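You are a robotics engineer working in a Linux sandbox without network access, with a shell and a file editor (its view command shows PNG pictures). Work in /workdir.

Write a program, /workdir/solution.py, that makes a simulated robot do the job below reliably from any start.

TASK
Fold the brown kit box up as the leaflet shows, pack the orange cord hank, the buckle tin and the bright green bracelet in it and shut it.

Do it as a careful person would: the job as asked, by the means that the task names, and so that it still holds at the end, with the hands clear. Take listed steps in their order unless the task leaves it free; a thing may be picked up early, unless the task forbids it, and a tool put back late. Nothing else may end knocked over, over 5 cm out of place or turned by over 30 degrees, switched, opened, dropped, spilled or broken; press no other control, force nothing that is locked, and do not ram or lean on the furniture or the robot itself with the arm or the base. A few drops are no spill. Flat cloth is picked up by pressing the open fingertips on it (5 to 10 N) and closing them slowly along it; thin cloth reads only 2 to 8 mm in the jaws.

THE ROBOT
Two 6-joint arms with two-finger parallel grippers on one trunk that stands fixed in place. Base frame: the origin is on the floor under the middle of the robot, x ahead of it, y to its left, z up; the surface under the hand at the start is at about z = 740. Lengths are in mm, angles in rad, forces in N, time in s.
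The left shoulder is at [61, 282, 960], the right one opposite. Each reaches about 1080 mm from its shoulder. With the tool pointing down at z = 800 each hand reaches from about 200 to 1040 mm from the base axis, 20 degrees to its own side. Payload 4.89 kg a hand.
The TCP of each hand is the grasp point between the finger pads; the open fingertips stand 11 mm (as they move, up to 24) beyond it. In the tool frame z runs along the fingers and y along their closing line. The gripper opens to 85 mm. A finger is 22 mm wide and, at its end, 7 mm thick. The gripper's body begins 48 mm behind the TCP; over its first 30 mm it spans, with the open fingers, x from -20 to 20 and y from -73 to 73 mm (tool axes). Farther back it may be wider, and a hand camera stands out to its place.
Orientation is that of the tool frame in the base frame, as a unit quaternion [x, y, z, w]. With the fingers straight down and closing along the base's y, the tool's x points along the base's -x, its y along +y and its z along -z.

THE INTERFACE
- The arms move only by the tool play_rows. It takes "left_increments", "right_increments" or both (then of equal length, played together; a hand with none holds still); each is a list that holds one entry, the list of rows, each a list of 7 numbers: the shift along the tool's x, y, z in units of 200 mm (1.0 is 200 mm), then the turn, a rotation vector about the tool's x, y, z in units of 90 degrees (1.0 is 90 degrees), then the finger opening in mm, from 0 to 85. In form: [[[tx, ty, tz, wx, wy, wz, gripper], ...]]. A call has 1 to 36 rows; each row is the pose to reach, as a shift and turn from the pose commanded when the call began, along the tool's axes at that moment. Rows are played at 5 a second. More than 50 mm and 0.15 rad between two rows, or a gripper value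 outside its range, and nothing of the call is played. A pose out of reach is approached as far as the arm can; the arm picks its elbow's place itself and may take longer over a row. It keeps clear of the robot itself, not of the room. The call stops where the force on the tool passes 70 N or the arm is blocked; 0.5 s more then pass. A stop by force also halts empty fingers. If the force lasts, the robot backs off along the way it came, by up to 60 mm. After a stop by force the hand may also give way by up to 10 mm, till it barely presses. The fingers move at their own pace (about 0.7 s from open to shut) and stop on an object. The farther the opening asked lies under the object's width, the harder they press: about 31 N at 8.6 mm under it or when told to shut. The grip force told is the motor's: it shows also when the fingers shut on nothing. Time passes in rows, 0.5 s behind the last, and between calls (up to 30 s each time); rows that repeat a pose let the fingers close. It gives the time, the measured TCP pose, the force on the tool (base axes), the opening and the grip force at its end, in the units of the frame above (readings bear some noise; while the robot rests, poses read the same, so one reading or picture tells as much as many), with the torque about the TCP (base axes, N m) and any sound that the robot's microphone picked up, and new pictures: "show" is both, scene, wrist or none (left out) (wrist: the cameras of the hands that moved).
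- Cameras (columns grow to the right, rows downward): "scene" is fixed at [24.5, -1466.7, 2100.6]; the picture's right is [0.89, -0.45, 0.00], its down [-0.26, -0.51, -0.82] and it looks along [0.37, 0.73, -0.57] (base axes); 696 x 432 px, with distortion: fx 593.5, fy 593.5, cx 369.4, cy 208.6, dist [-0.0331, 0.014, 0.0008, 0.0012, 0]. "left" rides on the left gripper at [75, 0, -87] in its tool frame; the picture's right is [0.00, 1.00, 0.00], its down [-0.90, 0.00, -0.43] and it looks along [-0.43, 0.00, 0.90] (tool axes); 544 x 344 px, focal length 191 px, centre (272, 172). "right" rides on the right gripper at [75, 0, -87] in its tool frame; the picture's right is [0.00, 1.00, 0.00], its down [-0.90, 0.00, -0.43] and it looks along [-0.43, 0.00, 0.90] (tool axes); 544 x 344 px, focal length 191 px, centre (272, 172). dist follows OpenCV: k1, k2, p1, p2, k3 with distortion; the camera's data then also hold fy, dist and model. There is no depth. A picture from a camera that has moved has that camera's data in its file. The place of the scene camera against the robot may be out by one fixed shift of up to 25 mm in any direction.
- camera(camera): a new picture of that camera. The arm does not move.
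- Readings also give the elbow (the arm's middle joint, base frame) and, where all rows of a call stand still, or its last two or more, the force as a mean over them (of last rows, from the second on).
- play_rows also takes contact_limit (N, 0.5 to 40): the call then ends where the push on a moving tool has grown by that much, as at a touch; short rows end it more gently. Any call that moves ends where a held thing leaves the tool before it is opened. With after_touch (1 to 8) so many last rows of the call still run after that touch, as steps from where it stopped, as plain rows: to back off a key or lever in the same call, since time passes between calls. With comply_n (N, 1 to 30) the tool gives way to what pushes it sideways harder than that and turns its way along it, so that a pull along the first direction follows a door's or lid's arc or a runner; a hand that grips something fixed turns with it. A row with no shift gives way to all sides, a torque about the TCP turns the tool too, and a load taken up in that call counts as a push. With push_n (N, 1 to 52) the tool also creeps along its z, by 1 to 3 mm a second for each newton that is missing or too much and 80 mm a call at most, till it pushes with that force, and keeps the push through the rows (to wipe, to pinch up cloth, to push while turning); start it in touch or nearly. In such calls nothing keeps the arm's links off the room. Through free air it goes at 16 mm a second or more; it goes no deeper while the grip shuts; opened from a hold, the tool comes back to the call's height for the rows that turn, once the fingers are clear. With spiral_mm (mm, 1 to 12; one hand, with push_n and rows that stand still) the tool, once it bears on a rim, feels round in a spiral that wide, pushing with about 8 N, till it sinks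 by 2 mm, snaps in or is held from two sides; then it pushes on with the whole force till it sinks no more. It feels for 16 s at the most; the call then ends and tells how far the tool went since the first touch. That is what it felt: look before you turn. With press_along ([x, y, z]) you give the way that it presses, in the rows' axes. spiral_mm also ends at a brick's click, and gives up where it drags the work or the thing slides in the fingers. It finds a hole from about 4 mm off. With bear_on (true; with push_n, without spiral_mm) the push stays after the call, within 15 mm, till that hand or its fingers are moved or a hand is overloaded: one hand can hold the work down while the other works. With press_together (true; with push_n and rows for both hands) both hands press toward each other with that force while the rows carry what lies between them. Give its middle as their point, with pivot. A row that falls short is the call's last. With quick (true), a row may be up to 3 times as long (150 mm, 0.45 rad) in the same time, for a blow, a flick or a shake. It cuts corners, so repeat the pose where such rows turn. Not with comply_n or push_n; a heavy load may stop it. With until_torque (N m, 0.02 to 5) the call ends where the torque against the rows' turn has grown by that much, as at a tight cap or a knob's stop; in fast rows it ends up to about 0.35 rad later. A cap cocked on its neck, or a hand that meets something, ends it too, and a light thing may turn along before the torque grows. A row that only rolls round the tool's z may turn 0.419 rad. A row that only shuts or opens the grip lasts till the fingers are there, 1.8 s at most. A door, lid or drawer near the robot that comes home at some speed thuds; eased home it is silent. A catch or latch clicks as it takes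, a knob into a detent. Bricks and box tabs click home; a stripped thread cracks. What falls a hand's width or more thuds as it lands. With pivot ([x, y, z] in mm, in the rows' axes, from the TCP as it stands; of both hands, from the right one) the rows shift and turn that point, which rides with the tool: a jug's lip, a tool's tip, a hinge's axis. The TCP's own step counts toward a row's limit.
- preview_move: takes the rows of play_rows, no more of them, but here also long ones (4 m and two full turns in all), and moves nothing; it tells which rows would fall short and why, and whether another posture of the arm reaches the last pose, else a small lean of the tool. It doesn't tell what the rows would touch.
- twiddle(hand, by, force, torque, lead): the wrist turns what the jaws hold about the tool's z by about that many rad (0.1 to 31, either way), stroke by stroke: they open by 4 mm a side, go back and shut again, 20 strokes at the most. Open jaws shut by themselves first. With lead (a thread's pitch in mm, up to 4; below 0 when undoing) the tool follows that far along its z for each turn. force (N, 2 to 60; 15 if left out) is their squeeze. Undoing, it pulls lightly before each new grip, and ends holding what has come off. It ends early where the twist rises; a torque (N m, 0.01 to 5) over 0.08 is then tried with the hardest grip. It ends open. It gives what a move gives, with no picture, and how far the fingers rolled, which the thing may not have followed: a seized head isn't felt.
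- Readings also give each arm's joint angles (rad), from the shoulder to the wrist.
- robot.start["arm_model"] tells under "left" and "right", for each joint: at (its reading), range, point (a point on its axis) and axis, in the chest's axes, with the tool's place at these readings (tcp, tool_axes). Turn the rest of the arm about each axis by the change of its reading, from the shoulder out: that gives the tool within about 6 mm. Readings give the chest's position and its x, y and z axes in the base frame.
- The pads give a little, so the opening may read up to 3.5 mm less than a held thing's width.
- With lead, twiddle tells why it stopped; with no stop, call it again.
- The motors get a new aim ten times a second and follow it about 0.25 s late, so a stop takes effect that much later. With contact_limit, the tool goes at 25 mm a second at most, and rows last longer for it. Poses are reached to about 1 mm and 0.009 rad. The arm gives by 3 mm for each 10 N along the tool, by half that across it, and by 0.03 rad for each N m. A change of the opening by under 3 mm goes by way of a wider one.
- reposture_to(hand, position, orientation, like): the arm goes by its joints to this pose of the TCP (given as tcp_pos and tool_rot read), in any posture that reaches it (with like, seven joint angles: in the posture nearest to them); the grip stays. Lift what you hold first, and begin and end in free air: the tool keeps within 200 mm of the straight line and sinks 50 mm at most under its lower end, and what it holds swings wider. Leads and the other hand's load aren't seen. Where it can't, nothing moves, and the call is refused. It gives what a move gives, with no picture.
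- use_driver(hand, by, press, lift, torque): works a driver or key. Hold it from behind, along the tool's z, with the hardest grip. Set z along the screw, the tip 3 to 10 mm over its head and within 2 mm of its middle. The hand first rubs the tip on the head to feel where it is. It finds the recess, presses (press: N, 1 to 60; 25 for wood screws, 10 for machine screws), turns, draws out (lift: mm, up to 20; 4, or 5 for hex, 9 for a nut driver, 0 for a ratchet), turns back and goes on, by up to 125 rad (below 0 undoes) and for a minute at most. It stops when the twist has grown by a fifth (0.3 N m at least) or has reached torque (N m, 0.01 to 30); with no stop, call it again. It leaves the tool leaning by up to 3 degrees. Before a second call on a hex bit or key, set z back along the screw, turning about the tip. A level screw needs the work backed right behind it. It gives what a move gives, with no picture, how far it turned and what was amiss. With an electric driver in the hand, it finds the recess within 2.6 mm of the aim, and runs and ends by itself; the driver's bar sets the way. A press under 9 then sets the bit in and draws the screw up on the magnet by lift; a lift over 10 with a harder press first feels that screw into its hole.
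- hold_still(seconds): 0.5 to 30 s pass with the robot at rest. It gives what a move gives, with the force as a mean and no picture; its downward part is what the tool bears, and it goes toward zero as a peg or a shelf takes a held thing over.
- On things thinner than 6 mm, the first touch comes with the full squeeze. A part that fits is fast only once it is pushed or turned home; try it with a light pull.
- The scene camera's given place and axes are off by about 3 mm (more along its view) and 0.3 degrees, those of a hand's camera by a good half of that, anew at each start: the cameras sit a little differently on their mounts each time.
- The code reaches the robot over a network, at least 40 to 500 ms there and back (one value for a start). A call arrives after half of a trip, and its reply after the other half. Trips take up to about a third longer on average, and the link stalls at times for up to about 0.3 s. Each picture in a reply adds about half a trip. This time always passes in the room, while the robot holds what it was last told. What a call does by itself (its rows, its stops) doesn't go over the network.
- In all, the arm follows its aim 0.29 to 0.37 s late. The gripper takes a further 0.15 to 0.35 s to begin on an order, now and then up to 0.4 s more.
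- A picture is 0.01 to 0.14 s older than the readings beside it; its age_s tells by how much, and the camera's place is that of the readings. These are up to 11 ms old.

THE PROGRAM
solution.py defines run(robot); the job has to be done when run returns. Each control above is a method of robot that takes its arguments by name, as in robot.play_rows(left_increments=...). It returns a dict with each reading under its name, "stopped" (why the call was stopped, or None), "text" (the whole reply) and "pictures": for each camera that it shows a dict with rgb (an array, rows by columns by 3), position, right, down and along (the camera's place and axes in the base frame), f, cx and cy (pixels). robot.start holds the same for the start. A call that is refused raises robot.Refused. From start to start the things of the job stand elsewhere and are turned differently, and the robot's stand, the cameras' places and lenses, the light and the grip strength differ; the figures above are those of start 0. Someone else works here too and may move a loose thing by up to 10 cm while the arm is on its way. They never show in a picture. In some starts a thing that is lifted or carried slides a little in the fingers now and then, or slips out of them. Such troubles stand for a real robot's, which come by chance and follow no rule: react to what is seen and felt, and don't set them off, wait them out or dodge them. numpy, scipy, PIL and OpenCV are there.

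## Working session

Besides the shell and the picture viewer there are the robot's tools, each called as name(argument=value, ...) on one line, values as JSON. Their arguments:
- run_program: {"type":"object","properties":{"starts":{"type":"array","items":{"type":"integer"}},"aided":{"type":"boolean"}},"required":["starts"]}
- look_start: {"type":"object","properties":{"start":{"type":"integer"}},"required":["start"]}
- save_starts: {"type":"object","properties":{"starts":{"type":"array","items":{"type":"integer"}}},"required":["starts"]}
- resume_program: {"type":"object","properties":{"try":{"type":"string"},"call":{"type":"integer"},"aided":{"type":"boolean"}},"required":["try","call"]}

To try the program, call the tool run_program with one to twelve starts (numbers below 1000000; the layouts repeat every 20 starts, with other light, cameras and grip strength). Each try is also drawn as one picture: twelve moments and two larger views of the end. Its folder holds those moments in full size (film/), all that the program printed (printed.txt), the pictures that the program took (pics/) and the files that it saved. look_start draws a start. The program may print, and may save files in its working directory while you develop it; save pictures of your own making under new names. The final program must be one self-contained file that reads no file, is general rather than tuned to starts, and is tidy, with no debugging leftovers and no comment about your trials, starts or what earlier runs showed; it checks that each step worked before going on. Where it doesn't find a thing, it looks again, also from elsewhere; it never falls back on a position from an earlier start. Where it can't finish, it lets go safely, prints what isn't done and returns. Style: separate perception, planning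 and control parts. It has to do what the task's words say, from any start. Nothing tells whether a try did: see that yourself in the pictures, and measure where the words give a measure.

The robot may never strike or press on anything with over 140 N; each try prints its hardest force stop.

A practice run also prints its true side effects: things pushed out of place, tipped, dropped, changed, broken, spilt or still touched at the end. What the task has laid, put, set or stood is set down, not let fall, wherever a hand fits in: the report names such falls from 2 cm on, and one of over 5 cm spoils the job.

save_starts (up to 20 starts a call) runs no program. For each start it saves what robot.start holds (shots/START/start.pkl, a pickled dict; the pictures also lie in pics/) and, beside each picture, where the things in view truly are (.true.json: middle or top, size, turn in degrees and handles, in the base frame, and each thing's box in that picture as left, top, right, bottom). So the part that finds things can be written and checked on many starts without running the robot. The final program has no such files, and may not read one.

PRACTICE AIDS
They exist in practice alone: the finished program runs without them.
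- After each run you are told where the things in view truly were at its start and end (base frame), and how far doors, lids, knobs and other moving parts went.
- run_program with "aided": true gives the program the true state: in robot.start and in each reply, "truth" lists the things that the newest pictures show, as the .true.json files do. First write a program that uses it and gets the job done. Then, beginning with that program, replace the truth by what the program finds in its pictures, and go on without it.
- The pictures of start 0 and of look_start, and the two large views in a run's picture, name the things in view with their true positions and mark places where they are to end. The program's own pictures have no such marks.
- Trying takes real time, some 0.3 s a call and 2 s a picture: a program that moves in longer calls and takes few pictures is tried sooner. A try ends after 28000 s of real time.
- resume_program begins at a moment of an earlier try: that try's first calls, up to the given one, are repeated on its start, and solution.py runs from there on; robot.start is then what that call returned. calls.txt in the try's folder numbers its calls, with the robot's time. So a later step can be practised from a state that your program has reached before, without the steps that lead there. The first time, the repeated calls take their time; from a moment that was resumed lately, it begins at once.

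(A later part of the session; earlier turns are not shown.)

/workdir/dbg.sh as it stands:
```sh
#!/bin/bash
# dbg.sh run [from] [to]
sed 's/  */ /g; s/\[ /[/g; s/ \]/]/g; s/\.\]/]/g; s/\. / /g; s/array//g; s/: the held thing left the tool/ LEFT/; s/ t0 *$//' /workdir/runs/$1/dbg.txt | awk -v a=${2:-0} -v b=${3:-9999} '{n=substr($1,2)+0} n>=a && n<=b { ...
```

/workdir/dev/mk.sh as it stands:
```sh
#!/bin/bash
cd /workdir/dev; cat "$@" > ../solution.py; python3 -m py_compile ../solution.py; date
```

```bash
cd /workdir && ls && cat mk.sh && wc -l src/*.py && cat src/s4_job.py
```

```text
__pycache__
brief.sh
dbg.sh
dev
mk.sh
pics
runs
shots
solution.py
src
start0
tmp
#!/bin/bash
cd /workdir/src; if [ "$1" = final ]; then cat s?_*.py > ../solution.py; else cat s?_*.py z_debug.py "$@" > ../solution.py; fi; python3 -m py_compile ../solution.py; wc -l ../solution.py; date
  193 src/s0_geometry.py
  328 src/s1_perception.py
  383 src/s2_planning.py
  138 src/s3_control.py
  627 src/s4_job.py
   12 src/x_back.py
   19 src/x_ear.py
   21 src/x_ears.py
   14 src/x_far.py
   15 src/x_roll.py
   28 src/x_seat.py
   12 src/x_slide.py
    2 src/x_trace.py
   85 src/z_debug.py
 1877 total
# ======================================================================================
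# The job, step by step
# ======================================================================================

class Job:
    def __init__(self, robot):
        self.robot, self.arms, self.eyes = robot, Arms(robot), Eyes(robot)
        self.table_z = 740.0        # roughly, until the fingers have felt it
        self.table = self.reach = self.box = None
        self.things = {}
        self.holding = None         # the hand that holds the box down
        self.carried = None         # the grasp, while a thing is in it

    def steps(self):
        return [('finding the box and the things', self.survey),
                ('making room', self.make_room),
                ('laying the blank to hand', self.lay_out),
                ('folding the sides', self.fold_sides),
                ('folding the ears', self.fold_ears),
                ('locking the front wall', self.fold_front),
                ("folding the lid's wings and flap", self.fold_lid),
                ('raising the back wall', self.raise_back),
                *((f'packing the {name}', lambda name=name: self.pack(name)) for name in PLACES),
                ('checking the contents', self.check_contents),
                ('shutting the lid', self.shut),
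                ("pushing the box in from the table's edge", self.push_in)]

    # ---- shared moves -----------------------------------------------------------------

    def free_hands(self):
        return [hand for hand in HANDS if hand != self.holding]

    def travel(self, goals, clearance=110):
        if self.holding in goals:
            self.holding = None
        self.arms.travel(goals, self.table_z + clearance)

    def stand_back(self, hands=HANDS):
        self.travel({hand: overview(hand, self.table_z) for hand in hands}, 150)

    def draw_back(self, hands):
        """Lets go of any card and backs the hands off along their fingers."""
        for hand in hands:
            if self.arms.width(hand) > 2:
                self.arms.grip(hand, min(85, self.arms.width(hand) + 12))
            aim = self.arms.aim[hand]
            self.arms.move(hand, aim.moved(-70 * aim.R[:, 2]), step=12)

    def persist(self, act, worked, complaint, tries=3):
        """Acts until a look shows that it worked."""
        for attempt in range(tries):
            try:
                act(attempt)
            except Stopped:
                self.draw_back(self.free_hands())
            if worked():
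                return
        raise Setback(complaint)

    # ---- looking ----------------------------------------------------------------------

    def survey(self):
        self.stand_back()
        views = self.eyes.views()
        self.table = Table(views, self.table_z)
        self.reach = Reach(self.robot.start, self.table)
        self.find_box(views)
        for name in KINDS:
            seen = [(np.linalg.norm(thing.centre - view.position), thing) for view in views
                    if (thing := find_thing(view, name, self.table_z))]
            if seen:
                self.things[name] = min(seen, key=lambda pair: pair[0])[1]
            else:
                self.search(name)

    def lookouts(self, hand):
        """Places from which this hand sees its half of the table."""
        yield overview(hand, self.table_z)
        for x, y in ((700, 40), (740, 330), (930, 330), (930, 100)):
            target = np.array([x, y * SIDE[hand], self.table_z])
            yield self.reach.first(hand, [viewpoint(target, 380, lean=lean) for lean in (0, 15, 30)])

    def find_box(self, views, loose=()):
        """Searches these pictures for the box, and if need be takes others from elsewhere."""
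        elsewhere = ((hand, pose) for hand in self.free_hands() for pose in self.lookouts(hand))
        while True:
            rough = search_box(views, self.table, self.box)
            box, found = locate_box(views, rough, loose) if rough else (None, 0)
            if found > 0.55:
                self.box = box
                return
            hand, pose = next(elsewhere, (None, None))
            if not hand:
                raise Setback('the box is not to be seen as it should be')
            self.travel({hand: pose}, 250)
            views = [self.eyes.view(hand)]
            self.stand_back([hand])

    def observe(self, *loose, hands=None):
        """Measures the box's place and the `loose` folds anew; returns how far it has moved."""
        was, views = self.box, self.eyes.views(hands or self.free_hands())
        box, found = locate_box(views, was, loose)
        if found > 0.55:
            self.box = box
        else:
            self.find_box(views, loose)
        return max(np.linalg.norm(self.box.point(0, v) - was.point(0, v)) for v in (-100, 200))

    def watch(self, hand, v, clearance=110, u=0):
        self.travel({hand: viewpoint(self.box.point(u, v), 330)}, clearance)

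    def note(self, thing):
        u, v, _ = self.box.local(thing.centre)
        floor = CARD if abs(u) < 86 and abs(v) < 76 else 0
        self.things[thing.name] = thing._replace(centre=np.array([*thing.centre[:2], self.table_z + floor]))

    def search(self, name):
        """Looks for a thing from one place after another."""
        for hand in sorted(HANDS, key=lambda hand: -SIDE[hand] * (self.things[name].centre[1] if name in self.things else 0)):
            for pose in self.lookouts(hand):
                self.travel({hand: pose}, 250)
                thing = find_thing(self.eyes.view(hand), name, self.table_z)
                if thing:
                    break
            self.stand_back([hand])
            if thing:
                return self.note(thing)
        raise Setback(f'the {name} is not to be found')

    # ---- picking up and setting down --------------------------------------------------

    def others(self, name):
        return [thing for thing in self.things.values() if thing.name != name]

    def pick(self, name):
        """Takes the thing in a hand, after a last look from just above it."""
        for _ in range(8):
            thing = self.things[name]
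            grasp = plan_grasp(thing, self.reach, obstacles(self.table, self.box, self.others(name)))
            hand, hover = grasp.hand, hovering(grasp.pose)
            if self.arms.aim[OTHER[hand]].p[2] < self.table_z + 400:
                self.stand_back([OTHER[hand]])
            self.travel({hand: hover}, 150)
            seen = find_thing(self.eyes.view(hand), name, thing.centre[2], near=thing.centre)
            if not seen:
                self.search(name)
                continue
            self.note(seen)
            turn = wrap(seen.heading - thing.heading, 180) if name == 'hank' else 0
            if np.linalg.norm(seen.centre - thing.centre) > 14 or abs(turn) > 14:
                continue
            grasp = grasp._replace(heading=grasp.heading + turn)
            pose = gripping_pose(name, self.things[name].centre, *grasp[2:], grasp.pose.grip)
            if self.close_on(name, hand, pose):
                self.carried = grasp._replace(pose=self.arms.aim[hand])
                return self.carried
            self.arms.move(hand, hover.gripping(pose.grip), step=20)
        raise Setback(f'the {name} could not be gripped')

    def close_on(self, name, hand, pose):
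        """Comes down round the thing and grips it; a touch near the end only makes the grip a
        little higher. Returns whether the thing is in the fingers."""
        kind = KINDS[name]
        self.arms.move(hand, pose.moved(-55 * pose.R[:, 2]), rest=2)
        if self.arms.move(hand, pose, step=5, touch=10):
            if self.arms.aim[hand].p[2] > pose.p[2] + 4:
                return False
            self.arms.move(hand, self.arms.aim[hand].moved(UP * 2.5))
        self.arms.grip(hand, 0)
        if 0.6 * kind.width < self.arms.width(hand) < min(kind.length, 1.4 * kind.width) + 3:
            return True
        self.arms.grip(hand, pose.grip)
        return False

    def carry(self, name, points, turn=0.0):
        """Carries the thing's underside through these points, turning it after the first."""
        grasp, start = self.carried, self.things[name].centre
        turns = [rotation(UP, turn if i else 0) for i in range(len(points))]
        self.arms.move(grasp.hand, *(Pose(point + R @ (grasp.pose.p - start), R @ grasp.pose.R)
                                     for point, R in zip(points, turns)), step=20, carrying=True)

    def set_down(self, depth):
        """Lowers the carried thing until it is borne, about `depth` below, and lets it go."""
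        hand = self.carried.hand
        above = self.arms.aim[hand]
        if not self.arms.move(hand, above.moved(-UP * (depth - 8)), step=5, touch=6, carrying=True):
            self.arms.move(hand, above.moved(-UP * (depth + 6)), step=1.5, touch=3, carrying=True)
        self.arms.grip(hand, min(85, self.arms.width(hand) + 9))
        self.carried = None
        aim = self.arms.aim[hand]
        self.arms.move(hand, aim.moved(-70 * aim.R[:, 2]), step=15)

    def put(self, name, place, route, turn=0.0):
        """Carries the thing along `route`, sets it down at `place` and looks where it then lies,
        also if it slipped out on the way."""
        hand = self.carried.hand
        try:
            self.carry(name, route, turn)
            self.set_down(route[-1][2] - place[2])
        except Stopped:
            place = self.arms.measured(hand).tip
            self.let_go()
        self.arms.grip(hand, 85)
        seen = find_thing(self.eyes.view(hand), name, self.table_z, near=place)
        if seen:
            self.note(seen)
        else:
            self.search(name)

    def let_go(self):
        """Ends a carry where it is: what is still in the fingers is set down."""
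        hand = self.carried.hand
        self.arms.wait(1.0)
        if self.arms.width(hand) > 8:
            self.set_down(max(10, self.arms.measured(hand).tip[2] - self.table_z))
        else:
            self.carried = None
            self.arms.move(hand, self.arms.aim[hand].moved(UP * 50), step=15)

    def park(self, name, home):
        """Sets the carried thing down where it is out of the way and easy to take."""
        thing = self.things[name]
        spot = parking_spot(thing, self.carried, self.reach, self.table, self.box, home, self.others(name))
        self.put(name, spot, [thing.centre + UP * 30, spot + UP * 30])

    def make_room(self):
        home = work_place(self.table, self.box)
        for _ in range(8):
            name = next((name for name, thing in self.things.items()
                         if in_the_way(thing.centre, KINDS[name].length / 2, self.box, home)), None)
            if not name:
                return
            self.pick(name)
            self.park(name, home)
        raise Setback('the things could not be moved out of the way')

    # ---- holding and sliding the box --------------------------------------------------

    def lay_out(self):
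        """Slides the blank to the work place, then matches the cameras to each other on it."""
        for within in (7, 7, 7, 8, 10, 13, 16, 20):
            self.stand_back()
            self.observe()
            home = work_place(self.table, self.box)
            if max(np.linalg.norm(self.box.origin - home.origin), 3 * abs(wrap(self.box.heading - home.heading))) < within:
                return self.calibrate()
            if any(in_the_way(thing.centre, KINDS[name].length / 2, self.box, home) for name, thing in self.things.items()):
                self.make_room()
                self.stand_back()
            self.slide(home)
        raise Setback('the blank would not slide to the work place')

    def slide(self, home):
        """Both hands press on the blank and draw it along."""
        places = {self.box.front_hand: -100, self.box.back_hand: 230}
        sways = {hand: next((sway for sway in (0, 12, 24) if self.reach.allows(
            hand, holder(self.box, hand, v, lean=15, sway=sway).moved(UP * 60))), 36) for hand, v in places.items()}

        def fingers(box):
            return {hand: holder(box, hand, v, lean=15, sway=sways[hand]) for hand, v in places.items()}

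        self.travel({hand: pose.moved(UP * 60) for hand, pose in fingers(self.box).items()})
        if self.observe(hands=[self.box.front_hand]) > 15:
            return
        self.arms.play({hand: [pose.moved(UP * 15)] for hand, pose in fingers(self.box).items()})
        self.arms.press(fingers(self.box), 20)
        self.feel_table()
        steps = [fingers(box) for box in slide_route(self.box, work_place(self.table, self.box))]
        self.arms.play({hand: [pressing(step[hand], 20) for step in steps] for hand in HANDS}, rest=2)
        self.arms.play({hand: [steps[-1][hand].moved(UP * 15)] for hand in HANDS}, step=15)
        self.box = home

    def feel_table(self):
        """Takes the table's height from the fingers that press on the flat card."""
        heights = [pose.tip[2] - HALF_X * abs(pose.R[2, 0]) - HALF_Y * abs(pose.R[2, 1]) - CARD + 0.4
                   for hand in HANDS if self.arms.force(hand)[2] > 8 for pose in [self.arms.measured(hand)]]
        if heights:
            self.table_z = self.table.z = self.box.origin[2] = np.mean(heights)

    def calibrate(self):
        views = []
        for heading in (90, 180, 270):
            self.travel({hand: viewpoint(self.box.point(0, v), 280, heading)
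                         for hand, v in ((self.box.front_hand, -110), (self.box.back_hand, 230))})
            views += self.eyes.views()
        self.box = fit_edges(views, locate_box(views, self.box)[0], calibrate=True)[0]

    def hold(self, hand, v, force, watch_at, z=CARD, lean=35, clearance=110):
        """One hand holds the box down at `v`, once a look from above shows it still there;
        the other watches."""
        for _ in range(5):
            self.watch(OTHER[hand], watch_at, clearance)
            self.travel({hand: holder(self.box, hand, v, z, lean).moved(UP * 60)}, clearance)
            if self.observe() > 15:
                continue
            pose = holder(self.box, hand, v, z, lean)
            self.arms.move(hand, pose.moved(UP * 15))
            self.arms.press({hand: pose}, force)
            if self.arms.force(hand)[2] > force / 3:
< truncated lines 330-345 >
...         bite = 0.36 * push
            self.arms.move(hand, *(crease.finger(edge + gap * crease.out) for gap in (7, 3, -bite)), step=3, rest=3)
            for _ in range(3):
                lacking = push - self.arms.force(hand) @ crease.out
                if lacking < 2:
                    break
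                bite += min(0.4 * lacking, 3)
                self.arms.move(hand, crease.finger(edge - bite * crease.out), step=3, rest=3)
            self.arms.move(hand, *crease.lifting(bite, below, (angle / 2, angle)), step=2, rest=3)
            if self.arms.force(hand) @ crease.out > 3:
                return bite, angle
        raise Stopped('the edge slipped off the fingers')

    def fold(self, hand, fold, further):
        """Lifts a panel off the table and presses it so far over that it springs back to its place."""
        start, over = self.box.folds[fold.name], fold.over + further
        crease = Crease(self.box, fold.name, fold.pressed)
        if start < 15:
            caught = Crease(self.box, fold.name, fold.caught)
            below = 3.0 if self.table.margin(caught.point(caught.length, 0)) < 1 else 1.5
            bite, angle = self.catch_edge(hand, caught, 15, below)
            self.arms.move(hand, *caught.lifting(bite, below, np.linspace(angle, 58, 9)[1:]))
            self.arms.move(hand, *(caught.finger(caught.point(caught.length + 12, a, 0)) for a in (58, 25)), step=10)
            path = crease.pushing_over(28, over, fold.radius)
        else:
            path = crease.pushing_over(start, over, fold.radius)
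            self.travel({hand: path[0].moved(4 * crease.out)})
        self.arms.move(hand, *path, step=8, rest=1)
        for _ in range(3):
            short = path[-1].p - self.arms.measured(hand).p
            if abs(short[2]) < 0.7:
                break
            self.arms.move(hand, self.arms.aim[hand].moved(1.2 * short), rest=1)
        self.arms.wait(6)
        self.arms.move(hand, *crease.letting_up(over, fold.radius), step=15)
        drooping = {name: -32 for name, panel in PANELS.items() if panel.parent == fold.name}
        self.box = self.box.folded({fold.name: fold.rest} | drooping)

    def fold_each(self, folds, watch_at):
        hand = self.box.back_hand
        for fold in folds:
            def stands():
                """Seen from over its crease or from beyond, no two angles of a panel look alike."""
                self.watch(hand, watch_at, u=1.4 * max(0, PANELS[fold.name].hinge[0]))
                self.observe(fold.name)
                return self.box.folds[fold.name] >= fold.least

            self.persist(lambda attempt: self.fold(hand, fold, 4 * attempt), stands, f'the {fold.name} does not stay up')
            self.box = self.box.folded({fold.name: fold.rest})

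    def fold_sides(self):
        self.hold(self.box.front_hand, -28, 40, watch_at=150)
        self.fold_each(SIDES, watch_at=150)

    def fold_ear(self, hand, su, sv, gap):
        """Swings an ear in and squeezes it toward its side wall, so that it springs back square."""
        sweep, (astride, squeeze) = ear_sweep(self.box, su, sv), ear_pinch(self.box, su, sv, gap)
        self.travel({hand: sweep[0]}, 75)
        if self.arms.move(hand, *sweep[1:], *astride, step=10, touch=10):
            raise Stopped('the ear did not give way')
        self.arms.move(hand, *squeeze, step=4, rest=15)
        self.arms.move(hand, squeeze[-1].moved(UP * 30), squeeze[-1].moved(UP * 100), step=12)

    def fold_ears(self):
        for sv, hand in ((BACK, self.box.back_hand), (FRONT, self.box.front_hand)):
            if sv == FRONT:
                self.hold(self.box.back_hand, 40, 45, watch_at=-150)
            for su in (FAR, NEAR):
                name = ear_name(su, sv)

                def measure():
                    angle = fold_by_outline([self.eyes.view(self.holding)], self.box, name, np.arange(-10, 130, 5))
                    self.box = self.box.folded({name: angle})
                    return angle

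                def square():
                    if 80 <= measure() <= 105:
                        return True
                    self.watch(hand, 150 * sv)
                    self.observe()
                    return measure() >= 80

                self.persist(lambda attempt: self.fold_ear(hand, su, sv, 14 - 1.5 * attempt), square,
                             f'the {name} does not stay in')
                self.box = self.box.folded({name: 92})

    def lift_front(self):
        """Takes the front panels off the table by their cut edge and bends their creases."""
        hand, box = self.box.front_hand, self.box
        crease = Crease(box, 'front wall', length=98.5)
        bite, angle = self.catch_edge(hand, crease, 14, 1.5)
        self.arms.move(hand, *crease.lifting(bite, 1.5, np.linspace(angle, 55, 9)[1:]),
                       crease.finger(box.point(0, -110, 80)), crease.finger(box.point(0, -78, 78)), step=12, rest=12)
        self.arms.move(hand, crease.finger(box.point(0, -185, 80)), step=25)

    def roll_front(self):
        """Raises the front wall and rolls the inner wall over the ears till the two lie together."""
        hand = self.box.front_hand
        draw, roll, squeeze = rolling_paths(self.box)
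        self.travel({hand: draw[0]}, 80)
        self.arms.move(hand, *draw[1:], step=10)
        self.arms.move(hand, *roll, step=4, turn=0.06, rest=2)
        if self.arms.width(hand) > roll[-1].grip + 5:
            raise Stopped('the inner wall is jammed between the fingers')
        for pose in squeeze:
            self.arms.move(hand, pose, step=1, rest=1)
            if self.arms.width(hand) < 11:
                return self.arms.grip(hand, 16, rest=2)
        raise Stopped('the inner wall does not come up to the front wall')

    def seat_tabs(self):
        """Works the tabs into their slots, then presses on the rolled wall, in its middle and if
        need be over each tab, till both have clicked home."""
        hand = self.box.front_hand
        close, rub = tab_settling(self.box)
        self.arms.move(hand, *close, step=4, rest=3)
        self.arms.move(hand, *rub, step=1, rest=2)
        self.arms.grip(hand, 16, rest=2)
        self.arms.grip(hand, 30, rest=3)
        self.arms.move(hand, self.arms.aim[hand].moved(UP * 80))
        for u in (0, -47, 47):
            top = Pose.at_tip(self.box.point(u, -71, RIM + 0.5), self.box.tool(270))
            self.travel({hand: top.moved(UP * 15)}, 70 if u else 110)
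            self.arms.press({hand: top}, 30)
            if self.arms.clicks >= 2:
                return

    def fold_front(self):
        hand = self.box.front_hand

        def lock(_):
            if self.box.folds['inner wall'] < 90:
                self.arms.clicks = 0
            if self.box.folds['front wall'] == 0:
                self.lift_front()
            self.roll_front()
            self.seat_tabs()

        def locked():
            self.watch(hand, -150)
            views = [self.eyes.view(hand)]
            self.box = max(front_states(self.box, FRONT_LOCKED, *FRONT_LOOSE), key=lambda box: agreement(views, box))
            return self.box.folds['inner wall'] == 90 and self.arms.clicks >= 2

        self.watch(hand, -150)
        self.observe()
        self.persist(lock, locked, 'the front wall does not lock', tries=4)
        self.observe()

    def fold_lid(self):
        self.hold(self.box.front_hand, 155, 40, watch_at=310, lean=33, clearance=130)
        self.fold_each(LID_FOLDS, watch_at=310)

    def hold_rim(self):
        self.hold(self.box.front_hand, -75, 30, watch_at=240, z=RIM, clearance=230)

    def bend_back(self):
        """Lifts the lid by its flap till the back wall has stood upright, then bends the lid forward."""
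        hand, box = self.box.back_hand, self.box
        start = box.folds['back wall']
        if start < 30:
            self.travel({hand: flap_pinch(box, start, 56, 40)})
            self.arms.move(hand, flap_pinch(box, start, 56), step=10)
            self.arms.move(hand, flap_pinch(box, start, 30), flap_pinch(box, start, 0), rest=3)
            if self.arms.width(hand) < 2:
                raise Stopped('the flap is not in the fingers')
            self.box = box.folded({'back wall': 45})
            self.arms.move(hand, *(flap_pinch(box, a, 0) for a in np.linspace(start, 90, 17)[1:]), step=12, rest=15)
            self.arms.move(hand, *(flap_pinch(box, a, 0) for a in np.linspace(90, 45, 7)[1:]), step=15)
            if self.arms.width(hand) < 2:
                raise Stopped('the flap slipped out')
            self.arms.move(hand, *[flap_pinch(box, 45, 40)] * 3, flap_pinch(box, 45, 40, 60), step=15)
        approach, push, bend, leave = lid_bending_paths(box)
        self.arms.move(hand, *approach)
        self.arms.move(hand, *push, step=12)
        self.arms.move(hand, *bend, step=5, rest=15, touch=15)
        self.arms.move(hand, *leave, step=25)
        self.box = box.folded({'back wall': 46, 'lid': 21})

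    def raise_back(self):
        def raised():
            self.stand_back([self.box.back_hand])
            self.observe('back wall', 'lid', hands=HANDS)
            return self.box.folds['back wall'] > 35 and self.box.folds['lid'] > 10

        self.hold_rim()
        self.persist(lambda _: self.bend_back(), raised, 'the back wall does not stay raised')
        self.stand_back()

    # ---- packing ----------------------------------------------------------------------

    def pack(self, name):
        for _ in range(6):
            grasp = self.pick(name)
            turn = wrap(heading_of(self.box.way(-1, 0)) - grasp.heading)
            if grasp.lean or grasp.sway or abs(turn) > 130:
                self.park(name, self.box)
                continue
            self.observe(hands=[OTHER[grasp.hand]])
            place = self.box.point(*PLACES[name], CARD)
            self.put(name, place, carry_route(self.box, self.things[name].centre, place), turn)
            self.stand_back([grasp.hand])
            self.observe()
            if lies_packed(self.box, self.things[name]):
                return
        raise Setback(f'the {name} does not lie in the box as it should')

    def check_contents(self):
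        hand = self.box.front_hand
        for _ in range(3):
            self.watch(hand, -15, 230)
            view = self.eyes.view(hand)
            self.stand_back([hand])
            seen = {name: find_thing(view, name, self.table_z + CARD, near=self.box.origin) for name in PLACES}
            missing = [name for name, thing in seen.items() if not (thing and lies_packed(self.box, thing))]
            if not missing:
                return
            for name in missing:
                self.search(name)
                if not lies_packed(self.box, self.things[name]):
                    self.pack(name)

    # ---- shutting ---------------------------------------------------------------------

    def tuck(self):
        """The back hand bends the lid down while the front hand guides the flap in behind the wall."""
        self.hold_rim()
        box, move = self.box, self.arms.move
        front, back = box.front_hand, box.back_hand
        approach = lid_approach(box)
        self.travel({back: approach[0]}, 230)
        move(back, *approach[1:3], turn=0.1)
        move(back, *approach[3:], step=10, turn=0.08)
        move(back, lid_straddle(box, 25, (90, 32)), lid_straddle(box, 40, (78.5, 28)),
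             lid_straddle(box, 51, (78.5, 29)), step=7, turn=0.06, rest=2)
        self.holding = None
        move(front, holder(box, front, -75, RIM + 4), *(pusher(box, v, z, 35) for v, z in ((-92, 70), (-98, 55), (-95, 34))), step=14)
        move(front, pusher(box, -78, 32, 35), step=4, rest=1)
        move(back, lid_straddle(box, 58, (77.5, 38)), lid_straddle(box, 70), step=4, turn=0.05, rest=2)
        move(front, *flap_sweep(box), step=3, rest=2)
        move(back, lid_straddle(box, 74), lid_straddle(box, 78), step=2, turn=0.03, rest=2)
        move(front, pusher(box, -64, 56.5, 20), step=3)
        move(back, lid_straddle(box, 82), step=2, turn=0.03, rest=1)
        move(front, pusher(box, -100, 62, 20), step=5, rest=3)
        self.box = likeliest([self.eyes.view(front)], lid_states(box, *FLAP_IN, *FLAP_OUT), steps=(4, 2))

    def press_lid(self):
        box, front = self.box, self.box.front_hand
        self.travel({front: pusher(box, -28, 92, 20)}, 110)
        self.arms.move(front, pusher(box, -28, 55, 20), step=2, rest=25)

    def shut(self):
        def flap_is_in():
            return lid_end(self.box)[1] < 90 and self.box.folds['flap'] > 80

        def close(_):
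            if not flap_is_in():
                self.tuck()
            if flap_is_in():
                self.press_lid()
            for hand, away in ((self.box.back_hand, 60), (self.box.front_hand, -60)):
                self.arms.move(hand, self.arms.aim[hand].moved(self.box.way(0, away, 80)), step=8)

        self.persist(close, self.is_shut, 'the lid does not stay shut', tries=5)

    def is_shut(self):
        self.stand_back([self.box.back_hand])
        self.travel({self.box.front_hand: viewpoint(self.box.point(0, -40, 25), 220, lean=35)}, 230)
        self.arms.wait(5)
        views = self.eyes.views()
        self.box, found = fit_edges(views, likeliest(views, lid_states(self.box, LID_SHUT, *FLAP_IN, *LID_SPRUNG)))
        flush = found > 0.55 and lid_end(self.box)[1] < RIM
        if not flush:
            self.observe()
        self.stand_back()
        return flush

    def push_in(self):
        def shove(_):
            box, distance = self.box, max(0.0, 30 - edge_margin(self.table, self.box))
            path = shoving_path(box, distance)
            self.travel({box.back_hand: path[0]})
            self.arms.move(box.back_hand, *path[1:], step=5, touch=10)
            self.box = Box(box.point(distance, 0), box.heading, box.folds)

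        def stands_safe():
            return self.is_shut() and edge_margin(self.table, self.box) > 10

        if edge_margin(self.table, self.box) <= 10:
            self.persist(shove, stands_safe, 'the box does not stand shut and clear of the edge')

    def give_up(self):
        """Sets down what is carried and takes the hands clear."""
        if self.carried:
            self.let_go()
        self.draw_back([hand for hand in HANDS if self.arms.aim[hand].p[2] < self.table_z + 200])
        self.stand_back()


def run(robot):
    job = Job(robot)
    steps = job.steps()
    for number, (what, step) in enumerate(steps):
        try:
            step()
        except (Setback, robot.Refused) as reason:
            print(f'Stopped while {what}: {reason}. Not done:', ', '.join(name for name, _ in steps[number:]))
            try:
                job.give_up()
            except (Setback, robot.Refused) as reason:
                print(f'The hands could not be taken clear: {reason}')
            return
    print('The box is folded, packed and shut.')
```

```bash
cd /workdir && cat src/s3_control.py
```

```text
# ======================================================================================
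# Control: moving the arms
# ======================================================================================

class Stopped(Setback):
    """A move that ended early: the tool met something, or lost what it carried."""


class Arms:
    """Plays paths of absolute poses, and keeps track of what was commanded."""
    ROWS = 36

    def __init__(self, robot):
        self.robot, self.clicks = robot, 0
        self.last = robot.hold_still(seconds=0.5)
        self.aim = {hand: self.measured(hand).gripping(np.clip(self.width(hand), 0, 85)) for hand in HANDS}

    def measured(self, hand):
        return Pose(self.last[hand + '_tcp_pos'], Rot.from_quat(self.last[hand + '_tool_rot']).as_matrix())

    def force(self, hand):
        return np.array(self.last.get(hand + '_mean force') or self.last[hand + '_wrist_force'])

    def width(self, hand):
        return self.last[hand + '_gripper_width']

    def _read(self, reply):
        self.last = reply
        self.clicks += reply['text'].count('click')

    def wait(self, seconds):
        self._read(self.robot.hold_still(seconds=seconds))

    def _rows(self, hand, path, step, turn):
        rows, a = [], self.aim[hand]
        for b in path:
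            if abs(b.grip - a.grip) < 3:        # so small a change would go by way of a wider opening
                b = b.gripping(a.grip)
            spin = Rot.from_matrix(a.R.T @ b.R).as_rotvec()
            count = max(1, int(np.ceil(max(np.linalg.norm(b.p - a.p) / step, np.linalg.norm(spin) / turn) - 1e-6)))
            rows += [Pose(a.p + (b.p - a.p) * part, a.R @ Rot.from_rotvec(spin * part).as_matrix(), b.grip)
                     for part in np.linspace(0, 1, count + 1)[1:]]
            a = b
        return rows

    def _send(self, rows, **options):
        for hand, poses in rows.items():
            a = self.aim[hand]
            options[hand + '_increments'] = [[
                [*(a.R.T @ (b.p - a.p) / 200).tolist(),
                 *(Rot.from_matrix(a.R.T @ b.R).as_rotvec() / (np.pi / 2)).tolist(), b.grip] for b in poses]]
        self._read(self.robot.play_rows(**options))
        stopped = self.last['stopped']
        if stopped:
            self.wait(0.8)
        for hand in HANDS:
            aim, now = rows[hand][-1] if hand in rows else self.aim[hand], self.measured(hand)
            fell_short = np.linalg.norm(now.p - aim.p) > 6 + 1.5 * GIVE * np.linalg.norm(self.force(hand))
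            self.aim[hand] = now.gripping(aim.grip) if stopped or fell_short else aim
        return stopped

    def play(self, paths, step=40.0, turn=0.14, rest=0, touch=None, carrying=False):
        """Moves each hand in `paths` through its poses, by `step` mm and `turn` rad a row at most,
        and stays for `rest` rows. Returns whether a touch of `touch` N ended it. Card that slips
        past the fingers stops a call too; unless something is being carried, the move goes on."""
        rows = {hand: self._rows(hand, path, step, turn) for hand, path in paths.items()}
        count = max(map(len, rows.values())) + rest
        rows = {hand: poses + poses[-1:] * (count - len(poses)) for hand, poses in rows.items()}
        idle = {hand: self.aim[hand] for hand in HANDS if hand not in rows}
        options = {'contact_limit': touch} if touch else {}
        for _ in range(count // self.ROWS + 12):
            stopped = self._send({hand: poses[:self.ROWS] for hand, poses in rows.items()}, **options)
            if stopped and (carrying or 'left the tool' not in stopped):
                if idle:
                    self._send({hand: self._rows(hand, [pose, pose], 25.0, 0.14) for hand, pose in idle.items()})
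                if touch and 'as was asked' in stopped:
                    return True
                raise Stopped(stopped)
            row = re.search(r'row (\d+)', stopped or '')
            done = max(1, int(row.group(1)) - 1) if row else 1 if stopped else self.ROWS
            rows = {hand: poses[done:] or (poses[-1:] if stopped else []) for hand, poses in rows.items()}
            count = max(map(len, rows.values()))
            if not count:
                return False
            if stopped:
                rows.update({hand: [pose] * count for hand, pose in idle.items()})
            bridges = {hand: self._rows(hand, poses[:1], 25.0 if hand in idle else min(45.0, 2 * step), 0.14)
                       for hand, poses in rows.items()}
            longest = max(map(len, bridges.values()))
            rows = {hand: bridge + bridge[-1:] * (longest - len(bridge)) + rows[hand][1:] for hand, bridge in bridges.items()}
        raise Stopped('the move was stopped again and again')

    def move(self, hand, *path, **options):
        return self.play({hand: path}, **options)

    def grip(self, hand, opening, rest=4):
        self.move(hand, self.aim[hand].gripping(opening), rest=rest)

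    def bear(self, hands, force):
        """Shifts the hands until each presses straight down with this force."""
        for _ in range(2):
            errors = {hand: self.force(hand) - UP * force for hand in hands}
            if max(map(np.linalg.norm, errors.values())) < 3:
                break
            self.play({hand: [self.aim[hand].moved(np.clip(0.85 * GIVE * error, -6, 6))]
                       for hand, error in errors.items()}, step=4, rest=2)

    def press(self, poses, force):
        """From just above, presses the fingers on what lies at these poses."""
        self.play({hand: [pose.moved(UP * 3), pressing(pose, force)] for hand, pose in poses.items()}, step=4, rest=2)

    @staticmethod
    def _roll(hand, pose):
        """The heading back along the arm (the middle of the wrist's range), and the camera's from it."""
        reach = pose.p[:2] - 150 * pose.R[:2, 2] - [60, 420 * SIDE[hand]]
        back = heading_of(reach) + 180 + SIDE[hand] * np.degrees(np.arcsin(min(1, 130 / np.linalg.norm(reach))))
        upright = Rot.align_vectors([-UP], [pose.R[:, 2]])[0].apply(pose.R[:, 0])
        return back, wrap(heading_of(upright) - back)

    def _route(self, hand, goal, height):
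        a = self.aim[hand].moved(UP * max(0.0, height - self.aim[hand].tip[2]))
        b = goal.moved(UP * max(0.0, height - goal.tip[2]))
        (back_a, roll_a), (back_b, roll_b) = self._roll(hand, a), self._roll(hand, b)
        if abs(roll_a - roll_b) < 150:
            return [a, b, goal]
        heading = back_a + wrap(back_b - back_a) / 2 + (roll_a + roll_b) / 2
        return [a, Pose.at_tip((a.tip + b.tip) / 2, tool_axes(heading), goal.grip), b, goal]

    def travel(self, goals, height):
        """Through free air: up till the fingertips are at `height`, across while turning the way
        that the wrist allows, and down."""
        self.play({hand: self._route(hand, goal, height) for hand, goal in goals.items()})
        missed = {hand: [goal] for hand, goal in goals.items() if np.linalg.norm(self.measured(hand).p - goal.p) > 2.5}
        if missed:
            self.aim.update({hand: self.measured(hand).gripping(goals[hand].grip) for hand in missed})
            self.play(missed)
```

```bash
cd /workdir && ./dbg.sh 061_start103 360 | head -80; ls runs | tail -15
```

```text
#360  box lr [689 -0] -89.6 q0.98
#364  thing hank l [676.8 -52.3]
#364  thing tin l [645.8 9.6]
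#364  thing bracelet l [723.9 11.6]
#369  box lr [688.1 -0.7] -89.5 q0.95
#373  box r [688.4 0.7] -89.5 q0.96
#390  >> row 17 (left hand): the force on the tool passed its limit at 77 N (the readings are from after the stop)
#392  !! press_lid stopped in row 17 (left hand): the force on the tool passed its limit at 77 N (the readings are from after the stop); the commanded pose is now the measured one
#402  box lr [694 8.8] -89.1 q0.96
#410  box lr [692.6 7.8] -88.9 q0.80
#414  box r [693.1 7.8] -89.1 q0.94
#427  >> row 5 (right hand) LEFT
#452  end cpu 23
059_start51
060_start45
060_start51
060_start63
060_start71
061_start103
061_start104
061_start105
061_start106
061_start107
061_start108
061_start109
061_start110
061_start111
061_start112
```

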